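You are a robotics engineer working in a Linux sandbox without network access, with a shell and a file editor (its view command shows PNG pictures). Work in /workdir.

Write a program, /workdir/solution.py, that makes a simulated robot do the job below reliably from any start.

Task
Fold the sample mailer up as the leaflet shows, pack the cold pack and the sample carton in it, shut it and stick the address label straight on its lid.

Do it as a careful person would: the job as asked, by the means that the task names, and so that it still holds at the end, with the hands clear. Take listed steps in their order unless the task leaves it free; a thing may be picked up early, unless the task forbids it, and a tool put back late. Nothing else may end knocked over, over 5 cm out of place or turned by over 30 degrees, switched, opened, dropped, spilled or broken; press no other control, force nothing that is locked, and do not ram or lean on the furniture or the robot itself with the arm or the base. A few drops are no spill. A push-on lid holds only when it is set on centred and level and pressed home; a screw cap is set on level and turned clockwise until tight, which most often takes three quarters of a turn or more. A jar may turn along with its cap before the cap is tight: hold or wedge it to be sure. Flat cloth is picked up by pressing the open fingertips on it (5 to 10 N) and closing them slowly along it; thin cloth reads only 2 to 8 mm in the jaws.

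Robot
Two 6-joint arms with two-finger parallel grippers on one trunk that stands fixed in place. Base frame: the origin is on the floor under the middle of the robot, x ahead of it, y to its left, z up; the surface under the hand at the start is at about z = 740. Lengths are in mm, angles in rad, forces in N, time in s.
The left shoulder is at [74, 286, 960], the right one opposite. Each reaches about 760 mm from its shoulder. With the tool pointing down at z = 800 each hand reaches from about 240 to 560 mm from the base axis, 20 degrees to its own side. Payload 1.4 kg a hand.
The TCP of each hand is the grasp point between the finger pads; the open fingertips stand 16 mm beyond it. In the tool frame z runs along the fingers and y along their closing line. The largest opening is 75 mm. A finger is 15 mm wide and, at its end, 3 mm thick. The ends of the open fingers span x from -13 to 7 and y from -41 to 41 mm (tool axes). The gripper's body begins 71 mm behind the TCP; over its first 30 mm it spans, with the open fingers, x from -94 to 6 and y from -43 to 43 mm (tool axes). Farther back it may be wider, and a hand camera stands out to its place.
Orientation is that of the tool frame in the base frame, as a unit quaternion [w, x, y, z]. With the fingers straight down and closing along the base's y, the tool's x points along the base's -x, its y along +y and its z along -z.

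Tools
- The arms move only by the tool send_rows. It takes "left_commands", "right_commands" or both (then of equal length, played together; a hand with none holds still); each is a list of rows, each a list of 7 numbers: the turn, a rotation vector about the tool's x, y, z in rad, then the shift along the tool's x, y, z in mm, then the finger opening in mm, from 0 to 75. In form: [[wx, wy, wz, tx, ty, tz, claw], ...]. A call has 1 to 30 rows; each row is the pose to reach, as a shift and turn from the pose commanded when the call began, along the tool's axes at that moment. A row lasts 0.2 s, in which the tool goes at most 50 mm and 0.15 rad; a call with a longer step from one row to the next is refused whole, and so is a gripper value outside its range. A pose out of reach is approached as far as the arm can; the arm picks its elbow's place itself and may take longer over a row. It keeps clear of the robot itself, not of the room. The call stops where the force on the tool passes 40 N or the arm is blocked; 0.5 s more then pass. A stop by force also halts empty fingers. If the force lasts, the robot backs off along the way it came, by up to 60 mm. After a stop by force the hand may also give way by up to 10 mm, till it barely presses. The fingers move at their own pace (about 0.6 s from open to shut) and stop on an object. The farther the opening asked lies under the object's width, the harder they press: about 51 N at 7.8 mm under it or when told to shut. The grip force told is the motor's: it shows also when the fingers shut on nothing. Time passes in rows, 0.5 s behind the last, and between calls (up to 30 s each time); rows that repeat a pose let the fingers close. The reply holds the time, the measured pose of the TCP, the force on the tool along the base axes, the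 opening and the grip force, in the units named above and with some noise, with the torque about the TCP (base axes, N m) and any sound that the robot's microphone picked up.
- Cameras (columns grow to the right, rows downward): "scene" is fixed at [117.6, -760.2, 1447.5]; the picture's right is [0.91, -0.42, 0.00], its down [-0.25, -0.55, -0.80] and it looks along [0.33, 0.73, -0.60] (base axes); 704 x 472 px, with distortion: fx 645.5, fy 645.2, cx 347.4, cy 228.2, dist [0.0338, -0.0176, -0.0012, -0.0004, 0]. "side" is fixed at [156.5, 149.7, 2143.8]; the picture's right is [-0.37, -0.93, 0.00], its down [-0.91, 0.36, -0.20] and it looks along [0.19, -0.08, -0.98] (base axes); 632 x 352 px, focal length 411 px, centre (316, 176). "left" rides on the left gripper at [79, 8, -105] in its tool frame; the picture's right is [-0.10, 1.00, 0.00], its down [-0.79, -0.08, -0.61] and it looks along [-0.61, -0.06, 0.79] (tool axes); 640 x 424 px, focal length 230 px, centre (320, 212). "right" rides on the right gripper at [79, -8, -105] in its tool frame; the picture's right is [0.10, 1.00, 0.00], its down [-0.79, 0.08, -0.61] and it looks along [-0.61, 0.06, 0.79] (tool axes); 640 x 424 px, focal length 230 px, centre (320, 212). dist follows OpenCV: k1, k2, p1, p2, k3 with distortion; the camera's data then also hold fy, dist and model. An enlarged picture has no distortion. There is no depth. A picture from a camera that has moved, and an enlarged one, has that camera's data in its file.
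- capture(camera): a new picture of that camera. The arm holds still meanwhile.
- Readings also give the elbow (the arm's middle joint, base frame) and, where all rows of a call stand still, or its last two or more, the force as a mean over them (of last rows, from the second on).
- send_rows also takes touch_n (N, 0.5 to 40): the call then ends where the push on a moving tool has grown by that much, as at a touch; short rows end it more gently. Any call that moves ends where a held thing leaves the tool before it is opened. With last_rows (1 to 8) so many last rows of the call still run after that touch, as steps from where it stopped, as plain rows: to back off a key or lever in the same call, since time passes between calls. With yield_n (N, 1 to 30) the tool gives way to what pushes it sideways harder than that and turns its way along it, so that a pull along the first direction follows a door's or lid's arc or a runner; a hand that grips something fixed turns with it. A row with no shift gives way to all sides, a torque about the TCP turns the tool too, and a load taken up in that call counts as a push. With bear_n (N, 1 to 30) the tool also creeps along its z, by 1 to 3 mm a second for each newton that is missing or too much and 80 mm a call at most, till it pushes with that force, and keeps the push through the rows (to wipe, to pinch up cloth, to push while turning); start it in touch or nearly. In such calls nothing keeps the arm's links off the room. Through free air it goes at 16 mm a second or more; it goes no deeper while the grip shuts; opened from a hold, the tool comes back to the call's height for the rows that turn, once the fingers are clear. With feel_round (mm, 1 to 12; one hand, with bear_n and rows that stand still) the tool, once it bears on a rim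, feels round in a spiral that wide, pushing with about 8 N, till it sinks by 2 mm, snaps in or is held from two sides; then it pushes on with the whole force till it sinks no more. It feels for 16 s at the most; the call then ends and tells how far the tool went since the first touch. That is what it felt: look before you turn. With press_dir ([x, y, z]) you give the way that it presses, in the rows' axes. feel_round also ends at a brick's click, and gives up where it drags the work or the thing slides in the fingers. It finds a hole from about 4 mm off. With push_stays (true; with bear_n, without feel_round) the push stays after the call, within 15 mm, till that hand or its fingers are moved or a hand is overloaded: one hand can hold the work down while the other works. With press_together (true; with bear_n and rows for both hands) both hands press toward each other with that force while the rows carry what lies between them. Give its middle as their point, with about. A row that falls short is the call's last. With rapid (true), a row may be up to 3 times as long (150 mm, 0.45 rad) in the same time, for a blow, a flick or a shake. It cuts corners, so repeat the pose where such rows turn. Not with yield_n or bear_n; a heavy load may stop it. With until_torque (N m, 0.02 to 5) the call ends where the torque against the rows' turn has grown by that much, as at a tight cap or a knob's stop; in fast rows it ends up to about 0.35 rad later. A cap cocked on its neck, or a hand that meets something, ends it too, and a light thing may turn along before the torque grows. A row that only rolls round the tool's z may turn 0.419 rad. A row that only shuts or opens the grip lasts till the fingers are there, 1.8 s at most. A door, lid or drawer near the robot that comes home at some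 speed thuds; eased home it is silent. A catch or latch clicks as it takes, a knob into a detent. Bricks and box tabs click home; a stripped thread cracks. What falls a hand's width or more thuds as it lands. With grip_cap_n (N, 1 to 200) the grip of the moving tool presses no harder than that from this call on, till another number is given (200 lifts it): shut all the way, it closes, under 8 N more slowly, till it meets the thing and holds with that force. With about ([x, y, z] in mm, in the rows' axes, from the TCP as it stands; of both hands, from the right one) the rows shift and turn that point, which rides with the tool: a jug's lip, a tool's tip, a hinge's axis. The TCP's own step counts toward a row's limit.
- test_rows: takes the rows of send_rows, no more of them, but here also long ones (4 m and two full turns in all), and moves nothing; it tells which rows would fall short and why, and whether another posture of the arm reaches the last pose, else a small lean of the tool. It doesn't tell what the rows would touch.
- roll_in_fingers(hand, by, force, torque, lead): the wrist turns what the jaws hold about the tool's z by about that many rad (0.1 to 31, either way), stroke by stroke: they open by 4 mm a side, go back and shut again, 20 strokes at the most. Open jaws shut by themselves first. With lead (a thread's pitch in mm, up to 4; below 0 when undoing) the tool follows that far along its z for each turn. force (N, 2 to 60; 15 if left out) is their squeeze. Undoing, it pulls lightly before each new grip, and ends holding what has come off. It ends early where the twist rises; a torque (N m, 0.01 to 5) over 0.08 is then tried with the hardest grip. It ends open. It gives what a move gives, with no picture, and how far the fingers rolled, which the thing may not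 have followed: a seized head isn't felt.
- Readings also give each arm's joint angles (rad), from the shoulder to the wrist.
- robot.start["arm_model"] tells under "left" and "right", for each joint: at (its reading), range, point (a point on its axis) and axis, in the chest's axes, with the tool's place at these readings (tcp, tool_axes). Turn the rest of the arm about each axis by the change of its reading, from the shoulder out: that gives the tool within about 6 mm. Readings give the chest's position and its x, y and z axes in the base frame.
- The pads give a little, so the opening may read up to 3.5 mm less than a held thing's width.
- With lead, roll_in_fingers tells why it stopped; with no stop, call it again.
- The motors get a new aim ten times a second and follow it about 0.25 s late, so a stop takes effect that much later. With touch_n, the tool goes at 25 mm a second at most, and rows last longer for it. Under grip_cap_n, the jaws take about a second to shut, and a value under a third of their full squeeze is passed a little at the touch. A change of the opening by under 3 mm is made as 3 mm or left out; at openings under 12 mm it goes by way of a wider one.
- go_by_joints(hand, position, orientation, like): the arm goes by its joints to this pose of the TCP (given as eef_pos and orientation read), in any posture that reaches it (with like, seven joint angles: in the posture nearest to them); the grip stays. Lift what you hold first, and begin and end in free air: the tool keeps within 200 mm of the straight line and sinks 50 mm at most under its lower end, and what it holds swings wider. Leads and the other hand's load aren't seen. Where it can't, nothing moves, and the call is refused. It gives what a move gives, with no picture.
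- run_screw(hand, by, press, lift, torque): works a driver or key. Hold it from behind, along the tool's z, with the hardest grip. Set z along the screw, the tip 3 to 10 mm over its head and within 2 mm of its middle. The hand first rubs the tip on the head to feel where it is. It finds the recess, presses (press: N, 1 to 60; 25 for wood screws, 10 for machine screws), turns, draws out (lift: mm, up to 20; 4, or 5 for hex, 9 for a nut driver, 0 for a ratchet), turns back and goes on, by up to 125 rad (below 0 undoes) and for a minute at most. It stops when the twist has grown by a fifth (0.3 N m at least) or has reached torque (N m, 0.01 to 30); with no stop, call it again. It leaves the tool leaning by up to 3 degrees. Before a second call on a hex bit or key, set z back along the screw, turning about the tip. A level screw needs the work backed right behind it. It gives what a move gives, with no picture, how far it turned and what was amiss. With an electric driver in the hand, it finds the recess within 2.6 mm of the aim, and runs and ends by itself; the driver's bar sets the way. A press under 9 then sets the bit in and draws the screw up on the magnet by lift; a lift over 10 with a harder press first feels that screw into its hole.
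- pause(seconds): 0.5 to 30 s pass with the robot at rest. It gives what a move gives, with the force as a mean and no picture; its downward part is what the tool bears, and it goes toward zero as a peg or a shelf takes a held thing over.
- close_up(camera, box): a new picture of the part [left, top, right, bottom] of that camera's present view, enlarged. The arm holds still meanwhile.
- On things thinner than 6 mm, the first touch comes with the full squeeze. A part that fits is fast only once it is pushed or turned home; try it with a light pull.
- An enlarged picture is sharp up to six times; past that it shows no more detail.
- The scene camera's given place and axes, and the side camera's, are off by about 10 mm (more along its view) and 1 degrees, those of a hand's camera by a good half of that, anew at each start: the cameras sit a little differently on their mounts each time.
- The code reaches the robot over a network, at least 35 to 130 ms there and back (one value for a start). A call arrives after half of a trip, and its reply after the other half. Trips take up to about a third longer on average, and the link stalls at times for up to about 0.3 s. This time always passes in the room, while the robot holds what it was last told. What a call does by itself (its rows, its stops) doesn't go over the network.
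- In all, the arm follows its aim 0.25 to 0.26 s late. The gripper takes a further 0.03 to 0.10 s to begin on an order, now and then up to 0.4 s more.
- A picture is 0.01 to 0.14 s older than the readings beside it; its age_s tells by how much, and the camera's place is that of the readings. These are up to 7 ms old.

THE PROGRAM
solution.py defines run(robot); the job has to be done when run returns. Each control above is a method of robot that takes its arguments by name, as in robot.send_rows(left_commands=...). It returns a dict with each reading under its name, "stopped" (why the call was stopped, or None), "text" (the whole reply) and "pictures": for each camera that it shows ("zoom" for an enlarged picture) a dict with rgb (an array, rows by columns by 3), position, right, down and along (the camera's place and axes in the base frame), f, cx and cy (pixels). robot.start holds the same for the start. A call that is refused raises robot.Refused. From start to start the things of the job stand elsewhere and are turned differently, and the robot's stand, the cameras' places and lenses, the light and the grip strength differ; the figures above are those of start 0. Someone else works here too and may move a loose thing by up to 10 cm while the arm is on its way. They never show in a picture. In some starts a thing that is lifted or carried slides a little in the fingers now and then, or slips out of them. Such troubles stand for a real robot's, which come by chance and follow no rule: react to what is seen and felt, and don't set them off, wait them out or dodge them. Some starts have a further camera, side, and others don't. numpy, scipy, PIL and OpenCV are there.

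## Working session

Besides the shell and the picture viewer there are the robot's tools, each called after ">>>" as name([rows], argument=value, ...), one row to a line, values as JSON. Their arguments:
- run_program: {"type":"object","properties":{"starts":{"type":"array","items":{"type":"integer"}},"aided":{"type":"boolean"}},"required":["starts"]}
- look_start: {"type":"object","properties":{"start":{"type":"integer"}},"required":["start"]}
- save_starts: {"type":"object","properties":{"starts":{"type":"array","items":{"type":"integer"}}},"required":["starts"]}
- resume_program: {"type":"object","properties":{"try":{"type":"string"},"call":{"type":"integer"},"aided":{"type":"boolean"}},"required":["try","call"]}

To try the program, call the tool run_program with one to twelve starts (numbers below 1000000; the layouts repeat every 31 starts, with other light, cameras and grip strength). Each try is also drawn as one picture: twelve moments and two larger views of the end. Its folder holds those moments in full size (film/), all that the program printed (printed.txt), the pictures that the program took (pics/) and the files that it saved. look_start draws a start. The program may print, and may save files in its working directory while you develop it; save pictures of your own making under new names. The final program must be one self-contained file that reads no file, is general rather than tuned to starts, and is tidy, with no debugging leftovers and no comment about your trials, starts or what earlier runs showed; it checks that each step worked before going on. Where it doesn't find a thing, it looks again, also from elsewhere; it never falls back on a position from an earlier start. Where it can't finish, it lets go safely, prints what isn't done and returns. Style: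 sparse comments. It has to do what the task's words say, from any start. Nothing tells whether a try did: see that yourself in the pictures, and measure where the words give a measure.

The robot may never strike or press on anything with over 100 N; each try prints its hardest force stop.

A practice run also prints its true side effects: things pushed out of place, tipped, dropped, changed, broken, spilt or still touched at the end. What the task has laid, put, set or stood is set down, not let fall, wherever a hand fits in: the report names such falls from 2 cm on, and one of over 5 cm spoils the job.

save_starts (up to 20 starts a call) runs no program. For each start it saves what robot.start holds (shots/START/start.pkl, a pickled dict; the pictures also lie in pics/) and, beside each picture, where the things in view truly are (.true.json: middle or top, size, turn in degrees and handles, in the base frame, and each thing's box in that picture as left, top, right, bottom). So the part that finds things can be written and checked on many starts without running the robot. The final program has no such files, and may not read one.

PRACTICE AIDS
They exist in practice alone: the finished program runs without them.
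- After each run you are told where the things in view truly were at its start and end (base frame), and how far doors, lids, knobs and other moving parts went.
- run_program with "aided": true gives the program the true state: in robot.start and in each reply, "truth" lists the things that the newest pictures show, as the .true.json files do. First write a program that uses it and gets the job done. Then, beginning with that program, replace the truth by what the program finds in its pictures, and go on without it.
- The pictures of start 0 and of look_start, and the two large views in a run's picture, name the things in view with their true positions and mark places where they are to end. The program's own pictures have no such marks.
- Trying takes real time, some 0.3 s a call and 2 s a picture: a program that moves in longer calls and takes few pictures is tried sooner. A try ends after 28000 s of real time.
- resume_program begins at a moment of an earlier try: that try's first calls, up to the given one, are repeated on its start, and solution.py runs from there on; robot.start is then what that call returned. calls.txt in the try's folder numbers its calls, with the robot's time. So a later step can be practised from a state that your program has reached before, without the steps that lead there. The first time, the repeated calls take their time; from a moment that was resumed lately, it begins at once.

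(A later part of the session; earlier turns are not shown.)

```bash
cd /workdir && cat src/a_geom.py src/b_arm.py
```

```text
"""Folds the sample mailer, packs it, shuts it and sticks the address label on its lid."""
import cv2
import numpy as np
from scipy.optimize import least_squares
from scipy.spatial.transform import Rotation

HANDS = ("left", "right")
SIDE = {"left": 1, "right": -1}
TABLE = 740.0
CARD = 2.7


class Trouble(Exception):
    """A step that could not be done."""


# ---------------------------------------------------------------- geometry

def vec(*v):
    return np.array(v, float)


def unit(v):
    return np.asarray(v, float) / np.linalg.norm(v)


def rot(v):
    return cv2.Rodrigues(np.asarray(v, float))[0]


def rotvec(R):
    return Rotation.from_matrix(R).as_rotvec()


def rx(deg):
    return rot([np.radians(deg), 0, 0])


def ry(deg):
    return rot([0, np.radians(deg), 0])


def rz(deg):
    return rot([0, 0, np.radians(deg)])


def pose(R=np.eye(3), p=(0, 0, 0)):
    T = np.eye(4)
    T[:3, :3], T[:3, 3] = R, p
    return T


def shift(*p):
    return pose(p=p)


def twist(v):
    return pose(rot(v[:3]), v[3:6])


def inv(T):
    return pose(T[:3, :3].T, -T[:3, :3].T @ T[:3, 3])


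def tf(T, X):
    return np.asarray(X, float) @ T[:3, :3].T + T[:3, 3]


def flat(x, y, yaw, z=TABLE):
    return pose(rz(yaw), (x, y, z))


def yaw_of(T):
    return np.degrees(np.arctan2(T[1, 0], T[0, 0]))


def wrap(deg, period=360):
    return (deg + period / 2) % period - period / 2


def between(A, B, s):
    return pose(A[:3, :3] @ rot(s * rotvec(A[:3, :3].T @ B[:3, :3])), A[:3, 3] + s * (B[:3, 3] - A[:3, 3]))


def apart(A, B):
    return np.linalg.norm(B[:3, 3] - A[:3, 3]), np.linalg.norm(rotvec(A[:3, :3].T @ B[:3, :3]))


def line(A, B, step, turn=0.11):
    d, a = apart(A, B)
    n = max(1, int(np.ceil(max(d / step, a / turn))))
    return [between(A, B, (i + 1) / n) for i in range(n)]


# ---------------------------------------------------------------- arm kinematics
# Poses are those of the tip frame: tool axes, origin between the ends of the fingers.

LOW = vec(-2.583, -1.536, 0.035, -1.536, 0.035, -2.059)
HIGH = vec(3.019, 2.059, 3.054, 1.536, 3.107, 2.059)
Q0 = vec(0, 0, np.pi / 2, np.pi / 2, np.pi / 2, 0)
JOINTS = np.array([[0, 0, 0], [20, 0, 0], [20, 0, 264], [265, 0, 324], [265, 0, 250], [265, 0, 214.7]], float)
MASSES = ((1, 1.47, (20, 0, 132)), (2, 0.98, (140, 0, 318)), (3, 0.47, (295, 0, 272)),
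          (4, 0.40, (265, 0, 245)), (5, 0.65, (265, 0, 170)))
DOWN = np.diag([-1.0, 1.0, -1.0])
TIP = shift(0, 0, 16)
STIFFNESS = vec(80, 80, 80, 10, 10, 10)


def shoulder(hand):
    return vec(60, 300 * SIDE[hand], 960)


def links(hand, q):
    """The links' displacements from the reference posture, and the joints' points and axes."""
    s = SIDE[hand]
    axes = np.array([[0, 0, -s], [0, 1, 0], [0, 1, 0], [0, 1, 0], [s, 0, 0], [0, 0, s]], float)
    T, frames, points, dirs = pose(p=shoulder(hand)), [], [], []
    for P, axis, angle in zip(JOINTS, axes, q - Q0):
        points.append(tf(T, P))
        dirs.append(T[:3, :3] @ axis)
        R = rot(axis * angle)
        T = T @ pose(R, P - R @ P)
        frames.append(T)
    return frames, np.array(points), np.array(dirs)


def forward(hand, q):
    return links(hand, q)[0][-1] @ pose(DOWN, (221, 0, 67.7))


def inverse(hand, T):
    s, R = SIDE[hand], T[:3, :3]
    W = T[:3, 3] - 44 * R[:, 0] - 182.3 * R[:, 2] - shoulder(hand)
    azimuth = np.arctan2(W[1], W[0])
    L = rot([0, 0, -azimuth]) @ R @ DOWN
    pitch, lean, roll = np.arctan2(L[0, 2], L[2, 2]), -np.arcsin(np.clip(L[1, 2], -1, 1)), np.arctan2(L[1, 0], L[1, 1])
    r, z = np.hypot(W[0], W[1]) - 20 + 74 * np.sin(pitch), W[2] + 74 * np.cos(pitch)
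    upper, lower = 264, np.hypot(245, 60)
    cosine = (r * r + z * z - upper ** 2 - lower ** 2) / (2 * upper * lower)
    if abs(cosine) > 1:
        return None
    bend = np.arccos(cosine)
    q2 = np.arctan2(r, z) - np.arctan2(lower * np.sin(bend), upper + lower * np.cos(bend))
    q3 = bend - np.arctan2(245, 60)
    return vec(-s * azimuth, q2, q3, pitch - q2 - q3, s * lean, s * roll) + Q0


def margin(hand, T):
    """How far, in rad, the joints stay from their ends (and the elbow from straight) at this pose."""
    q = inverse(hand, T)
    return -1.0 if q is None else min((q - LOW).min(), (HIGH - q).min(), q[2] - 0.45)


def swing(hand, A, B):
    """The poses from A to B with all joints turning evenly."""
    a, b = inverse(hand, A), inverse(hand, B)
    if a is None or b is None:
        raise Trouble(f"the {hand} hand does not reach {B[:3, 3].round()}")
    n = int(max(abs(b - a).max() / 0.11, apart(A, B)[0] / 40)) + 1
    return [forward(hand, a + (b - a) * (i + 1) / n) for i in range(n)]


def gravity(hand, q):
    frames, points, dirs = links(hand, q)
    torque = np.zeros(6)
    for k, mass, centre in MASSES:
        arm = tf(frames[k], centre) - points[:k + 1]
        torque[:k + 1] += 9.81e-3 * mass * (arm[:, 0] * dirs[:k + 1, 1] - arm[:, 1] * dirs[:k + 1, 0])
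    return torque


def jacobian(hand, q):
    """Metres of tip travel per rad, one row a joint."""
    frames, points, dirs = links(hand, q)
    return np.cross(dirs, tf(frames[-1], (221, 0, 67.7)) - points) / 1000


def camera_mount(hand):
    s = SIDE[hand]
    z = unit([-0.6103, -0.0593 * s, 0.79])
    x = vec(-0.0973 * s, 0.9953, 0)
    x = unit(x - z * (x @ z))
    return pose(np.stack([x, np.cross(z, x), z], 1) @ rx(0.08), (79.1, 7.6 * s, -121.1))


# ---------------------------------------------------------------- motion

FLEX = np.radians([0, 0.05, 0.1, 0.38, 0.6, 0])
LASH = np.radians([0.175, 0.11, 0.03, 0.095, 0.125, 0.12])


class Arm:
    """One arm: its calibration, and commands that lead the joints by their friction."""

    def __init__(self, hand):
        self.hand = hand
        self.offsets = np.zeros(6)
        self.base = np.eye(4)
        self.mount = camera_mount(hand)
        self.friction = np.ones(6)
        self.bias = vec(0, -4, 2, 0, 0, 0) / 1000
        self.sense = np.zeros(6)
        self.claw = 75.0
        self.q = self.aim = self.command = self.goal = None
        self.force = np.zeros(3)
        self.gap = 75.0

    def band(self, q):
        return self.friction * vec(7, 3 + 2.2 * abs(gravity(self.hand, q)[1]), 13, 15, 14.5, 15.5) / 1000

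    def error(self, q, sense):
        return self.offsets + FLEX * gravity(self.hand, q) - LASH * sense

    def true(self, q=None):
        q = self.q if q is None else q
        return self.base @ forward(self.hand, q + self.error(q, self.sense))

    def solve(self, T):
        q = inverse(self.hand, inv(self.base) @ T)
        if q is None:
            raise Trouble(f"the {self.hand} hand does not reach {T[:3, 3].round()}")
        return q - self.error(q, 0)

    def lead(self, T, force):
        """The joint command that brings the tip to T and makes it push with the force."""
        q = self.solve(T)
        step = q + LASH * self.sense - self.aim
        self.sense = np.where(step * self.sense < -0.0015, -self.sense, np.where(self.sense == 0, np.sign(step), self.sense))
        q = q + LASH * self.sense
        self.aim = np.where((q - self.aim) * self.sense > 0, q, self.aim)
        self.goal, self.force = T, force
        push = jacobian(self.hand, q) @ force / STIFFNESS
        return np.clip(q + self.band(q) * self.sense + self.bias + push, LOW + 0.005, HIGH - 0.005)

    def shortfall(self):
        """The force that would still be needed to bring the tip to its goal."""
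        J = jacobian(self.hand, self.q)
        give = 1000 * J.T @ (J / STIFFNESS[:, None])
        return np.linalg.solve(give + 1.5 * np.eye(3), (self.goal - self.true())[:3, 3])

    def learn(self, travel):
        """Refines the friction of the joints that have just run freely."""
        lag = self.command - self.q
        wrong = lag - self.band(self.q) * self.sense - self.bias
        ran = (travel * self.sense > 0.02) & (abs(wrong) < 0.02)
        self.friction += np.where(ran, 0.15 * wrong * self.sense * self.friction / self.band(self.q), 0)
        self.bias += np.where(ran, 0.15 * wrong, 0)


class Rig:
    """Both arms and the cameras."""

    def __init__(self, robot):
        self.robot = robot
        self.arms = {hand: Arm(hand) for hand in HANDS}
        self.take(robot.start)
        for hand, arm in self.arms.items():
            arm.aim = arm.command = arm.q
            arm.goal = arm.true()

    def take(self, reply):
        self.reply = reply
        for hand, arm in self.arms.items():
            arm.q = np.delete(reply[hand + "_joint angles"], 2)
            arm.gap = reply[hand + "_finger_gap"]

    def tip(self, hand):
        return self.arms[hand].true()

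    def jump(self, hand, T):
        """Goes by the joints; this also tells the commanded pose anew."""
        arm = self.arms[hand]
        q = arm.solve(T)
        tcp = forward(hand, q) @ inv(TIP)
        self.take(self.robot.go_by_joints(
            hand=hand, position=tcp[:3, 3].tolist(), like=np.insert(q, 2, 0).tolist(),
            orientation=np.roll(Rotation.from_matrix(tcp[:3, :3]).as_quat(), 1).tolist()))
        arm.command, arm.aim, arm.goal, arm.force = q, arm.q, T, np.zeros(3)
        arm.sense = np.sign(q - arm.q)

    def send(self, commands, **options):
        """Plays joint commands, each with an opening, as rows of both hands together."""
        count = max(len(c) for c in commands.values())
        last = {hand: (self.arms[hand].command, self.arms[hand].claw) for hand in commands}
        steps = []
        for i in range(count):
            now = {hand: c[min(i, len(c) - 1)] for hand, c in commands.items()}
            spans = [apart(forward(h, last[h][0]) @ inv(TIP), forward(h, now[h][0]) @ inv(TIP)) for h in now]
            n = int(max(max(d / 46, a / 0.138) for d, a in spans)) + 1
            for k in range(1, n + 1):
                steps.append({h: (last[h][0] + (now[h][0] - last[h][0]) * k / n, now[h][1]) for h in now})
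            last = now
        for i in range(0, len(steps), 30):
            chunk, rows = steps[i:i + 30], {}
            for hand in commands:
                origin = TIP @ inv(forward(hand, self.arms[hand].command))
                moves = [(origin @ forward(hand, s[hand][0]) @ inv(TIP), s[hand][1]) for s in chunk]
                rows[hand + "_commands"] = [[*rotvec(D[:3, :3]).tolist(), *D[:3, 3].tolist(), float(c)] for D, c in moves]
            self.take(self.robot.send_rows(**rows, **options))
            for hand in commands:
                self.arms[hand].command, self.arms[hand].claw = chunk[-1][hand]
            if self.reply["stopped"]:
                print("stopped:", self.reply["stopped"])
                for hand in commands:
                    arm = self.arms[hand]
                    arm.command, arm.aim, arm.goal = arm.q, arm.q, arm.true()
                return False
        return True

    def follow(self, free=False, **paths):
        """Moves each named hand through its legs, given as made by to()."""
        options = paths.pop("options", {})
        commands, travel = {}, {}
        for hand, legs in paths.items():
            arm, rows, claw = self.arms[hand], [], self.arms[hand].claw
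            arm.aim = arm.q if free else arm.aim
            for T, step, force, opening, hold in legs:
                T = arm.goal if T is None else T
                claw = claw if opening is None else opening
                begin = arm.force
                poses = line(arm.goal, T, step, min(0.11, 0.02 + 0.006 * step)) if step else swing(hand, arm.goal, T)
                poses = poses if len(poses) > 1 or np.linalg.norm(force - begin) < 4 else poses * 2
                for i, P in enumerate(poses):
                    rows.append((arm.lead(P, begin + (force - begin) * (i + 1) / len(poses)), claw))
                rows += rows[-1:] * hold
            commands[hand] = rows
            travel[hand] = rows[-1][0] - rows[max(0, len(rows) - 4)][0]
        done = self.send(commands, **options)
        if done and free:
            for hand in paths:
                self.arms[hand].learn(travel[hand])
        return done

    def settle(self, *hands, within=1.0, tries=3):
        """Takes out what is left of the error in free air."""
        for _ in range(tries):
            commands = {}
            for hand in hands:
                arm = self.arms[hand]
                if np.linalg.norm(arm.true()[:3, 3] - arm.goal[:3, 3]) < within:
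                    continue
                left = arm.solve(arm.goal) + LASH * arm.sense - arm.q
                turn = (left * arm.sense < 0) & (abs(left) > 0.002)
                arm.sense = np.where(turn, -arm.sense, arm.sense)
                arm.aim = arm.solve(arm.goal) + LASH * arm.sense
                turned = arm.aim + 0.9 * arm.band(arm.q) * arm.sense + arm.bias
                commands[hand] = [(np.where(turn, turned, arm.command + np.clip(left, -0.02, 0.02)), arm.claw)] * 2
            if not commands or not self.send(commands):
                break

    def look(self, camera, box=None):
        reply = self.robot.close_up(camera=camera, box=box) if box else self.robot.capture(camera=camera)
        return View(reply["pictures"]["zoom" if box else camera], camera, self.arms.get(camera))


def to(T=None, step=30, force=(0, 0, 0), claw=None, hold=0):
    """A leg of a path: its end, mm a row (0: by the joints), the push at its end, the opening, rows of rest."""
    return T, step, vec(*force), claw, hold
```

```bash
cd /workdir && cat src/e_box.py dev/harness.py dev/e14.py
```

```text
# ---------------------------------------------------------------- the mailer

def mirrored(points, s):
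    return np.array([(s * x, y) for x, y in points], float)


def whole(half):
    return np.array(half + [(-x, y) for x, y in half[::-1]], float)


EAR = [(85, 62), (136, 62), (140.4, 65.8), (140.4, 103.5), (115.1, 117.4), (85, 119.4)]
WING = [(76.7, 123.5), (86, 125.3), (94, 128.7), (104, 135.7), (114.2, 146.2), (123.8, 159.3), (131.8, 172.4),
        (131.8, 210.2), (76.7, 230)]
INNER = [(158.1, -56), (220.1, -52.8), (220.1, 52.8), (158.1, 56)]

# Each panel: its parent, a point of its crease, the way from the crease into it, its outline. All as they lie flat.
PANELS = {
    "floor": (None, (0, 0), (1, 0), rectangle(-88.2, 88.2, -59, 59)),
    "front": ("floor", (0, -59), (0, -1), whole([(86.3, -59), (86.3, -121.3)] + HALF[4:0:-1])),
    "back": ("floor", (0, 59), (0, 1), rectangle(-86.3, 86.3, 59, 122.2)),
    "lid": ("back", (0, 122.2), (0, 1), rectangle(-78, 78, 122.2, 236.8)),
    "tuck": ("lid", (0, 236.8), (0, 1), whole([(73, 236.8)] + HALF[-5:])),
}
for hand_name, sign in (("left", -1), ("right", 1)):
    PANELS.update({
        hand_name + " front ear": ("front", (85 * sign, 0), (sign, 0), mirrored(EAR, sign) * (1, -1)),
        hand_name + " back ear": ("back", (85 * sign, 0), (sign, 0), mirrored(EAR, sign)),
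        hand_name + " outer": ("floor", (88.2 * sign, 0), (sign, 0), mirrored(rectangle(88.2, 151.4, -60.3, 60.3), sign)),
        hand_name + " top": (hand_name + " outer", (151.4 * sign, 0), (sign, 0), mirrored(rectangle(151.4, 158.1, -56, 56), sign)),
        hand_name + " inner": (hand_name + " top", (158.1 * sign, 0), (sign, 0), mirrored(INNER, sign)),
        hand_name + " wing": ("lid", (76.7 * sign, 0), (sign, 0), mirrored(WING, sign)),
    })


def frame(panel, angles):
    """Where a panel's flat coordinates go, in the mailer's frame, with the creases at these angles."""
    parent, (x, y), (dx, dy), _ = PANELS[panel]
    if parent is None:
        return np.eye(4)
    R, P = rot(np.radians(angles.get(panel, 0)) * vec(dy, -dx, 0)), vec(x, y, CARD / 2)
    return frame(parent, angles) @ pose(R, P - R @ P)


def spot(panel, angles, x, y, z=CARD / 2):
    return tf(frame(panel, angles), (x, y, z))


def tool(point, heading=90.0, tilt=0.0, roll=0.0):
    """A tip pose in the mailer's frame, for the left hand.

    The fingers lean by tilt so that they point toward heading. With no roll the jaws close across that
    heading and the camera is underneath; roll turns the hand counterclockwise as seen from above.
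    """
    return pose(rz(heading) @ ry(-tilt) @ rz(roll) @ DOWN, point)


def for_hand(hand, T):
    """The left hand's pose, or its mirror image for the right hand."""
    return T if hand == "left" else np.diag([-1.0, 1, 1, 1]) @ T @ np.diag([1.0, -1, 1, 1])


def hull(gap):
    """Points on the hand, in the tip frame."""
    points = [(x, s * (gap / 2 + thick), -d) for d in range(0, 88, 8) for s in (-1, 1) for thick in (0, 3 + 0.2 * d)
              for x in np.linspace(7, -13 - 0.75 * max(0, d - 25), 2 + d // 25)]
    points += [(x, y, z) for x in np.linspace(-94, 6, 5) for y in np.linspace(-52, 52, 5) for z in (-87, -117)]
    points += [(35 * np.cos(a) - 44, 35 * np.sin(a), z) for a in np.arange(8) * np.pi / 4 for z in range(-130, -231, -25)]
    points += [(x, 0, -125) for x in (20, 40)] + [(79 + x, y, z - 121) for x in (-16, 16) for y in (-20, 20) for z in (-16, 12)]
    return np.array(points, float)

# ---- development harness
import pickle,base64,zlib,time,sys
np.set_printoptions(precision=1,suppress=True,linewidth=200)
class Counted:
    def __init__(s,robot,n=0): s._r=robot;s.n=n;s.start=robot.start;s.Refused=robot.Refused;s.truth={};s.log=[];s.last=None
    def __getattr__(s,k):
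        def f(**a):
            s.n+=1;r=getattr(s._r,k)(**a)
            if r.get('pictures'):
                s.last={t['name'].replace('sample mailer ',''):t for t in r.get('truth') or []};s.truth.update(s.last)
            x=[l for l in r['text'].split('\n') if not l.startswith(('left_','right_','chest','t:','left joints','right joints','stopped')) and 'f, cx and cy' not in l and l]
            if x and k in('send_rows','pause','go_by_joints'): print('  [%d]'%s.n,x)
            return r
        return f
class Pk(pickle.Pickler):
    def persistent_id(s,o):
        if isinstance(o,Counted): return 'robot'
        if isinstance(o,type) and o.__name__ in globals() and globals()[o.__name__] is o: return 'cls:'+o.__name__
def checkpoint(name,robot,state):
    with open(f'ck_{name}.pkl','wb') as f: Pk(f).dump((robot.n,state))
    print('CK',name,robot.n,'%.0fs'%(time.time()-T0))
def restore(robot):
    import io
    R=Counted(robot)
    class U(pickle.Unpickler):
        def persistent_load(s,p): return R if p=='robot' else globals()[p[4:]]
    R.n,state=U(io.BytesIO(zlib.decompress(base64.b64decode(STATE)))).load()
    return R,state
T0=time.time()
SHORT={'front wall':'FW','back wall':'BW','left front ear':'LFE','right front ear':'RFE','left back ear':'LBE','right back ear':'RBE','left outer wall':'LO','left wall top':'LT','left inner wall':'LI','right outer wall':'RO','right wall top':'RT','right inner wall':'RI','lid':'LID','left lid wing':'LW','right lid wing':'RW','tuck flap':'TK'}
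def tell(robot,tag=''):
    t=robot.last or {};m=t.get('sample mailer')
    print(tag,(m['centre'],m['yaw'],m['tilt']) if m else '',' '.join(f"{v}={t[k]['now']:.0f}" for k,v in SHORT.items() if k in t))
VIEWS=[]
def keep(view,tag):
    cv2.imwrite(f'v{len(VIEWS):02d}_{tag}.jpg',view.rgb[:,:,::-1],[1,95]);VIEWS.append(tag)
def peek(rig,X,tag,size=170,cam='scene'):
    v=rig.fixed[cam];u=v.project(X);r=size*v.focal[0]/np.linalg.norm(v.pose[:3,3]-X);h,w=v.rgb.shape[:2]
    z=rig.look(cam,[int(max(0,u[0]-r*w/h)),int(max(0,u[1]-r)),int(min(w,u[0]+r*w/h)),int(min(h,u[1]+r))]);keep(z,tag);tell(rig.robot,tag);return z
def where(rig,M,h,tag=''):
    a=rig.arms[h];print(' ',tag,h,'goal',tf(inv(M),a.goal[:3,3]),'is',tf(inv(M),a.true()[:3,3]),'F',M[:3,:3].T@rig.reply[h+'_wrist_force'],'gap',a.gap)
def tipcam(rig,h,tag,r=40):
    c=View.pixels(type('V',(),dict(focal=vec(230.1,230.1),centre=vec(320,212),dist=None))(),tf(inv(rig.arms[h].mount),(0,0,0)))
    z=rig.look(h,[int(c[0]-1.5*r),int(c[1]-r),int(c[0]+1.5*r),int(c[1]+r)]);keep(z,tag);tell(rig.robot,tag);return z
UP=vec(0,0,1)
def facing(d,tilt,x):
    d=unit(d);z=d*np.sin(np.radians(tilt))-UP*np.cos(np.radians(tilt));x=unit(x-z*(z@x));return np.stack([x,np.cross(z,x),z],1)
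def at(R,P,c=(0,0,0)): return pose(R,P-R@vec(*c))
def ang(rig,*names):
    rig.look('side');t=rig.robot.last;inv_={v:k for k,v in SHORT.items()}
    return ' '.join(f"{n}={t[inv_[n]]['now']:.0f}" if inv_[n] in t else n+'=?' for n in names)
def raised(T,h): return shift(0,0,h)@T
def backed(T,d): return T@shift(0,0,-d)
class X:
    def __init__(s,rig,M): s.rig=rig;s.M=M
    def legs(s,h,legs):
        S=vec(1 if h=='left' else -1,1,1)
        return [(None if T is None else s.M@for_hand(h,T),st,s.M[:3,:3]@(F*S),c,ho) for T,st,F,c,ho in legs]
    def do(s,free=False,**p): return s.rig.follow(free=free,**{h:s.legs(h,l) for h,l in p.items()})
    def w(s,h,tag=''): where(s.rig,s.M,h,tag)
    def peek(s,tag,P=(0,0,50),size=150,cam='scene'): return peek(s.rig,tf(s.M,P),tag,size,cam)
def trueM(robot):
    m=robot.truth['sample mailer'];return flat(*m['centre'][:2],m['yaw'])
def moment(length,angle): return 0.03*length*min(abs(angle),7+.42*abs(angle))
def sweep(x,h,chunks,extra=None,names=(),step=5):
    """chunks: lists of (pose, panel rotation, normal force)"""
    extra=np.zeros(3) if extra is None else extra;S=vec(1 if h=='left' else -1,1,1)
    for c in chunks:
        x.do(**{h:[to(T,step,R@(extra+(0,0,f)),claw=cl[0] if cl else None) for T,R,f,*cl in c]})
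        a=x.rig.arms[h];R=c[-1][1];d=R.T@(S*(x.M[:3,:3].T@a.shortfall()));lag=R.T@(S*(x.M[:3,:3].T@(a.goal-a.true())[:3,3]))
        print('  at',c[-1][0][:3,3].round(),'lag',lag.round(),'F',extra+(0,0,c[-1][2]),ang(x.rig,*names) if names else '')
        extra=np.clip(extra+.8*d,(-3,-3,-c[-1][2]),(3,3,6))
    return extra
def walk(x,h,panel,px,py,heading,end,push=8,pitch=0,lift=0,roll=90,names=()):
    a=lambda k:{panel:k};d=rz(heading)[:,0];R0=tool((0,0,0),heading,4,roll)[:3,:3];R0=rot(np.radians(pitch)*d*(1 if roll>0 else -1))@R0
    P=lambda k,out=0,up=0:pose(R0,spot(panel,a(k),px-out*d[0],py-out*d[1],0)+vec(0,0,up+lift*k/end))@shift(-7*min(1,pitch/5),0,0)
    F=lambda k:push*frame(panel,a(k))[:3,:3]@d;D=vec(0,0,-2.5)
    x.do(free=True,**{h:[to(P(0,16,90),0,claw=0),to(P(0,16,15),20),to(P(0,16,-1),5),to(force=D)]})
    x.do(**{h:[to(P(0,2,-1),4,D+1.2*d),to(force=D+3*d),to(force=F(0)+D,hold=1)]});x.w(h,'in')
    x.do(**{h:[to(force=F(0))]+[to(P(k,2),3,F(k)+frame(panel,a(k))[:3,2]*push/6*min(1,k/20)) for k in range(10,end+1,10)]});x.w(h,'walk '+ang(x.rig,*names))
    x.do(**{h:[to(P(end,8),8),to(P(end,22),10),to(P(end/2,28),20)]});print('  rest',ang(x.rig,*names))
def run(robot):
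    robot,(rig,sv)=restore(robot)
    x=X(rig,sv.blank());H=tool((-15,15,CARD),55,45,-90)
    x.do(right=[to(raised(H,60),0),to(raised(H,15),20),to(H,4),to(H,force=(0,0,-10)),to(H,force=(0,0,-20),hold=1)])
    checkpoint('hold',robot,(rig,sv))
    walk(x,'left','left wing',-131.8,182,0,40,9,28,15,names=('BW','LID','LW'))
    checkpoint('wing',robot,(rig,sv))
    S=lambda th,px,py,z,e:tool(spot('back',{'back':th},px,py,z),10,90-e,90)
    W=lambda th,px,py,z,e:(S(th,px,py,z,e),frame('back',{'back':th})[:3,:3],(moment(176,th)+35*np.cos(np.radians(th)))/(py-59)*(th>0))
    x.do(free=True,left=[to(S(0,-160,165,40,34),0),to(S(0,-150,165,1,34),8)])
    n=('BW','LID','LW','LBE')
    e=sweep(x,'left',[[W(0,-95,160,1,34)],[W(10,-85,155,-2,32)],[W(20,-65,145,-4,28)]],names=n);x.peek('under')
    e=sweep(x,'left',[[W(30,-60,130,-4,26),W(40,-58,118,-4,25)]]+[[W(k,-58,112,-4,25),W(k+12,-58,112,-4,25)] for k in(50,74,98)],e,names=n);x.peek('110')
    x.do(right=[to(force=(0,0,-8)),to(),to(raised(H,12),10),to(tool((-110,-30,25),45,45,-90),25),to(tool((-180,-30,50),50,35,-70),25),to(tool((-220,-20,120),70,20,-40),30)])
    e=sweep(x,'left',[[W(k,-58,112,-4,el),W(k+12,-58,112,-4,el)] for k,el in((120,27),(142,32),(162,37))]+[[W(176,-58,112,-4,38)]],e,names=n);x.peek('175')
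    x.do(left=[to(*W(k,-58,112,-4,el)[:1],10,W(k,-58,112,-4,el)[1][:,2]*f) for k,el,f in((160,35,5),(140,30,4),(120,26,2.5),(100,25,1),(80,25,0),(60,25,0))]+[to(S(60,-170,112,-4,25),20),to(raised(S(60,-200,112,-4,25),80),30,hold=3)]);x.peek('free');print(ang(rig,*n))
    checkpoint('bw',robot,(rig,sv))
```

```bash
cd /workdir && cat src/c_vis.py src/d_cal.py
```

```text
# ---------------------------------------------------------------- pictures

class View:
    """A picture with its camera; a hand's camera stands where the arm's calibration puts it."""

    def __init__(self, picture, name, arm=None):
        self.name, self.rgb = name, picture["rgb"]
        self.focal = vec(picture["f"], picture.get("fy", picture["f"]))
        self.centre = vec(picture["cx"], picture["cy"]) - 0.5
        self.dist = picture.get("dist")
        U, _, V = np.linalg.svd(np.stack([picture[k] for k in ("right", "down", "along")], 1))
        self.pose = pose(U @ V, picture["position"])
        if arm:
            self.q = inverse(name, self.pose @ inv(camera_mount(name)))
            self.sense, self.gap = arm.sense.copy(), arm.gap
            self.tip = arm.true(self.q)
            self.pose = self.tip @ arm.mount

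    def pixels(self, X):
        """Pixels of points given in the camera's frame."""
        p = X[..., :2] / np.maximum(X[..., 2:], 1e-3)
        if self.dist is not None:
            k1, k2, p1, p2, k3 = self.dist
            x, y = p[..., 0], p[..., 1]
            r = np.minimum(x * x + y * y, 1.5)
            g = 1 + r * (k1 + r * (k2 + r * k3))
            p = np.stack([x * g + 2 * p1 * x * y + p2 * (r + 2 * x * x), y * g + p1 * (r + 2 * y * y) + 2 * p2 * x * y], -1)
        return p * self.focal + self.centre

    def project(self, X):
        return self.pixels(tf(inv(self.pose), X))

    def inside(self, uv, border=0):
        h, w = self.rgb.shape[:2]
        return (uv[..., 0] > border) & (uv[..., 0] < w - 1 - border) & (uv[..., 1] > border) & (uv[..., 1] < h - 1 - border)

    def card(self):
        r, g, b = np.moveaxis(cv2.GaussianBlur(self.rgb.astype(np.float32), (0, 0), 0.8), -1, 0)
        return ((r - b > 0.3 * r) & (r > 30) & (g > b) & (r > g)).astype(np.float32)


def sample(image, uv):
    m = np.clip(uv, -1e4, 1e4).reshape(len(uv), -1, 2).astype(np.float32)
    return cv2.remap(image, m[..., 0], m[..., 1], cv2.INTER_LINEAR).reshape(uv.shape[:-1] + image.shape[2:])


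def rectangle(x0, x1, y0, y1):
    return np.array([(x0, y0), (x0, y1), (x1, y1), (x1, y0)], float)


# The mailer's frame: origin under the middle of its floor, x to the right, y toward the lid.
HALF = [(0, -110.4), (4.2, -111.2), (7.8, -113.5), (10.2, -117.1), (11, -121.3), (86.3, -121.3), (86.3, -119.4),
        (115.1, -117.4), (140.4, -103.5), (140.4, -65.8), (138, -62), (141, -60.3), (152.8, -60.3), (152.8, -56),
        (220.1, -52.8), (220.1, -43), (222, -41), (222, -20), (220.1, -18.5), (220.1, 18.5), (222, 20), (222, 41),
        (220.1, 43), (220.1, 52.8), (152.8, 56), (152.8, 60.3), (141, 60.3), (138, 62), (140.4, 65.8),
        (140.4, 103.5), (115.1, 117.4), (86.3, 119.4), (86.3, 121.8), (82, 123.5), (86, 125.3), (94, 128.7),
        (104, 135.7), (114.2, 146.2), (123.8, 159.3), (131.8, 172.4), (131.8, 210.2), (78.4, 229.6), (78.3, 235.6),
        (73, 236.3), (73.1, 269), (71.5, 278.3), (66.8, 285.5), (59.3, 290.8), (51, 292.6)]
OUTLINE = np.array(HALF + [(-x, y) for x, y in HALF[:0:-1]])
SLOTS = [rectangle(x, x + 4.8, y, y + 24.7) for x in (79.7, -84.5) for y in (18.5, -43.2)]


def edge_points(polygons, step=4.0, shortest=6.0):
    """Points along the polygons' sides, each with its side's direction."""
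    points, directions = [], []
    for polygon in polygons:
        for a, b in zip(polygon, np.roll(polygon, -1, 0)):
            length = np.linalg.norm(b - a)
            if length >= shortest:
                n = max(1, int((length - 3) / step))
                for s in (np.arange(n) + 0.5) / n:
                    points.append(a + (b - a) * (1.5 + s * (length - 3)) / length)
                    directions.append((b - a) / length)
    return np.array(points), np.array(directions)


def table_grid(x0, x1, y0, y1, cell, z):
    x, y = np.meshgrid(np.arange(x0, x1, cell), np.arange(y0, y1, cell))
    return np.stack([x, y, np.full(x.shape, z)], -1)


def search_blank(views, near=None):
    """The flat blank's rough pose from the card's colour, and the share of it that was seen."""
    cell, half = 5.0, 64
    grid = table_grid(-150, 1100, -650, 750, cell, TABLE + CARD)
    seen = np.max([sample(v.card(), v.project(grid)) for v in views], 0)
    best = (-1, None)
    for yaw in range(0, 360, 3) if near is None else yaw_of(near) + np.arange(-30, 31, 3):
        shape = np.zeros((2 * half + 1,) * 2, np.float32)
        cv2.fillPoly(shape, [np.round(OUTLINE @ rz(yaw)[:2, :2].T / cell + half).astype(np.int32)], 1)
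        rim = cv2.dilate(shape, np.ones((9, 9), np.uint8)) - shape
        scores = cv2.matchTemplate(seen, (shape - rim) / shape.sum(), cv2.TM_CCORR)
        if near is not None:
            scores -= np.linalg.norm(grid[half:-half, half:-half, :2] - near[:2, 3], axis=-1) > 130
        _, score, _, (i, j) = cv2.minMaxLoc(scores)
        if score > best[0]:
            best = (score, flat(*grid[j + half, i + half, :2], yaw))
    return best[1], best[0]


def fit_blank(view, M, reaches=(30, 20, 12, 8, 5, 3, 3)):
    """Fits the flat blank's edges: its pose in the camera's frame, the fit's weight matrix, the edges matched."""
    P, D = edge_points([OUTLINE] + SLOTS)
    P, N, D = np.c_[P, np.full(len(P), CARD)], np.c_[D[:, 1], -D[:, 0], 0 * D[:, 0]], np.c_[D, 0 * D[:, 0]]
    rgb = view.rgb.astype(np.float32)
    red, tint = cv2.GaussianBlur(rgb[..., 0], (0, 0), 0.7), cv2.GaussianBlur(rgb[..., 0] - rgb[..., 2], (0, 0), 1)
    CM, rows = inv(view.pose) @ M, np.arange(len(P))
    for reach in reaches:
        u = view.pixels(tf(CM, P))
        n = (view.pixels(tf(CM, P + D)) - u) @ [[0, -1], [1, 0]]
        n *= (np.sign(np.sum(n * (view.pixels(tf(CM, P + N)) - u), 1)) / (np.linalg.norm(n, axis=1) + 1e-9))[:, None]
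        s = np.arange(-reach - 3, reach + 3.01, 0.5)
        a, c = (sample(image, u[:, None] + n[:, None] * s[:, None]) for image in (red, tint))
        drop = (a[:, 4:-8] - a[:, 8:-4]) * (c[:, :-12] > 0.22 * a[:, :-12])
        s = s[6:-6]
        k = np.argmax(drop * (1 - 0.3 * abs(s) / reach), 1)
        ok = view.inside(u, 4) & (drop[rows, k] > np.maximum(10, 0.2 * a[rows, k])) & (k > 0) & (k < len(s) - 1)
        if ok.sum() < 30:
            return CM, None, 0
        k = np.clip(k, 1, len(s) - 2)
        before, peak, after = drop[rows, k - 1], drop[rows, k], drop[rows, k + 1]
        found = u + n * (s[k] + 0.25 * np.clip((before - after) / np.minimum(before - 2 * peak + after, -1e-3), -2, 2))[:, None]
        for _ in range(5):
            def misses(v):
                return np.sum((view.pixels(tf(CM @ twist(v), P[ok])) - found[ok]) * n[ok], 1)
            r = misses(np.zeros(6))
            J = np.stack([(misses(e * 1e-4) - r) / 1e-4 for e in np.eye(6)], 1)
            w = 1 / (1 + (6 * r / reach) ** 2) ** 2
            A = J.T @ (J * w[:, None])
            CM = CM @ twist(-np.linalg.solve(A + np.diag([100] * 3 + [1e-3] * 3) * reach, J.T @ (w * r)))
    return CM, A, int(np.sum(abs(r) < 0.8))


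def find_blank(view, near):
    """The flat blank in a hand's picture: its pose in the camera's frame and that fit's weights, else None."""
    fits = [fit_blank(view, search_blank([view], near)[0]), fit_blank(view, near, (12, 8, 5, 3, 3))]
    CM, A, matched = max(fits, key=lambda fit: fit[2])
    return (CM, A) if matched >= 110 else None


def levelled(T):
    middle = tf(T, (0, 40, 0))
    return flat(*middle[:2], yaw_of(T)) @ shift(0, -40, 0)


def finger_ends(gap):
    return np.array([(5.5, s * (gap / 2 + 1.6), -0.8) for s in (-1, 1)])


def find_finger_ends(view, mount):
    """The pixels of the two open fingers' ends where they stand out against card, else None."""
    found, card = [], view.card()
    for u, v in np.round(view.pixels(tf(inv(mount), finger_ends(view.gap)))).astype(int):
        window = np.s_[v - 24:v + 24, u - 22:u + 22]
        red = cv2.resize(view.rgb[window][..., 0], None, fx=6, fy=6, interpolation=cv2.INTER_CUBIC)
        bright = np.median(red[np.kron(card[window], np.ones((6, 6))) > 0]) if card[window].mean() > 0.55 else 0
        _, labels, stats, _ = cv2.connectedComponentsWithStats((red < (bright + np.percentile(red, 3)) / 2).astype(np.uint8))
        reaching = [k for k in range(1, len(stats)) if stats[k, 1] + stats[k, 3] == len(red) and stats[k, 3] > 40]
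        if len(reaching) != 1 or stats[reaching[0], 1] < 18:
            return None
        top = stats[reaching[0], 1]
        if not 6 < np.sum(labels[top + 9] == reaching[0]) < 32:
            return None
        column = np.nonzero(labels[top + 6] == reaching[0])[0].mean()
        found.append(((column + 0.5) / 6 - 0.5 + u - 22, top / 6 - 0.5 + v - 24))
    return np.array(found)


# ---------------------------------------------------------------- calibration

def aimed(point, yaw=0.0, pitch=0.0, lean=0.0):
    """A tip pose: fingers down, leant outward by pitch and leftward by lean, then turned by yaw."""
    return pose(rz(yaw) @ ry(-pitch) @ rx(lean) @ DOWN, point)


def park(hand):
    return aimed((230, 470 * SIDE[hand], 940), 35 * SIDE[hand])


class Survey:
    """Calibrates both arms and their cameras on the flat blank, wherever it has lain."""

    def __init__(self, rig):
        self.rig, self.places, self.sights = rig, [], []
        self.unknowns = {hand: np.zeros(18) for hand in HANDS}

    def moved(self, M):
        self.places.append(vec(M[0, 3], M[1, 3], yaw_of(M)))

    def blank(self):
        return flat(*self.places[-1])

    def add(self, view):
        found = find_blank(view, self.blank())
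        if found is None:
            return False
        CM, A = found
        spread = 0.3 * np.linalg.inv(A) + np.diag([0.0012 ** 2] * 3 + [0.4 ** 2] * 3)
        ends = find_finger_ends(view, self.rig.arms[view.name].mount) if view.gap > 15 else None
        view.rgb = None
        self.sights.append((view, len(self.places) - 1, CM, np.linalg.cholesky(np.linalg.inv(spread)).T, ends))
        return True

    def apply(self, x):
        for k, hand in enumerate(HANDS):
            arm, u = self.rig.arms[hand], x[18 * k:18 * k + 18]
            self.unknowns[hand] = u
            arm.offsets, arm.mount = u[:6], camera_mount(hand) @ twist(u[6:12])
            arm.base = shift(*shoulder(hand)) @ twist(u[12:]) @ shift(*-shoulder(hand))
        self.places = list(x[36:].reshape(-1, 3))

    def solve(self):
        scale = np.tile([0.012, 0.012, 0.012, 0.025, 0.025, 0.025] + [0.008] * 3 + [4] * 3 + [0.005] * 3 + [4] * 3, 2)
        bent = [FLEX * gravity(v.name, v.q) - LASH * v.sense for v, *_ in self.sights]

        def misses(x):
            self.apply(x)
            out = [x[:36] / scale]
            for (view, place, CM, weight, ends), give in zip(self.sights, bent):
                arm = self.rig.arms[view.name]
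                camera = arm.base @ forward(view.name, view.q + arm.offsets + give) @ arm.mount
                E = inv(camera @ CM) @ flat(*self.places[place])
                out.append(weight @ np.r_[cv2.Rodrigues(E[:3, :3])[0].ravel(), E[:3, 3]])
                if ends is not None:
                    out.append((view.pixels(tf(inv(arm.mount), finger_ends(view.gap))) - ends).ravel() / 0.6)
            return np.concatenate(out)

        x = np.concatenate([self.unknowns[hand] for hand in HANDS] + self.places)
        fit = least_squares(misses, x, loss="soft_l1", f_scale=2, x_scale=np.r_[scale, np.ones(len(x) - 36)], max_nfev=15)
        self.apply(fit.x)
        for arm in self.rig.arms.values():
            arm.goal = arm.true(arm.aim)
        return np.sqrt(np.mean(fit.fun[36:] ** 2))

    def tour(self, hand, count):
        """Takes pictures of the blank from postures that differ as much as they can."""
        rig, rng = self.rig, np.random.default_rng(len(self.sights))
        centre = tf(self.blank(), (0, 50, 0))
        poses = []
        for _ in range(1500):
            point = centre + vec(rng.uniform(-170, 70), rng.uniform(-150, 150), rng.uniform(70, 130))
            T = aimed(point, rng.uniform(-90, 90) - 35 * SIDE[hand], rng.uniform(-15, 50), rng.uniform(-35, 35))
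            C = T @ camera_mount(hand)
            gaze = unit(C[:3, 2] - 0.25 * C[:3, 1])
            hit = C[:3, 3] + gaze * (TABLE - C[2, 3]) / gaze[2]
            corners = tf(T, [(-94, -60, -87), (-94, 60, -87), (95, 0, -125), (0, 0, 0)])
            if (gaze[2] < -0.65 and np.linalg.norm(hit - centre) < 90 and corners[:3, 2].min() > 850
                    and 190 < corners[:, 0].min() and corners[:, 0].max() < 580 and margin(hand, T) > 0.2
                    and corners[:, 1].min() > -170):
                poses.append(T)
        seen = [view.q for view, *_ in self.sights if view.name == hand] or [rig.arms[hand].q]
        for _ in range(count):
            poses.sort(key=lambda T: -min(np.linalg.norm(inverse(hand, T) - q) for q in seen))
            T = next((T for T in poses if min(margin(hand, P) for P in line(rig.arms[hand].goal, T, 40)) > 0.05), None)
            if T is None:
                break
            rig.follow(free=True, **{hand: [to(T, 40, claw=60, hold=2)]})
            seen.append(rig.arms[hand].q)
            self.add(rig.look(hand))
```

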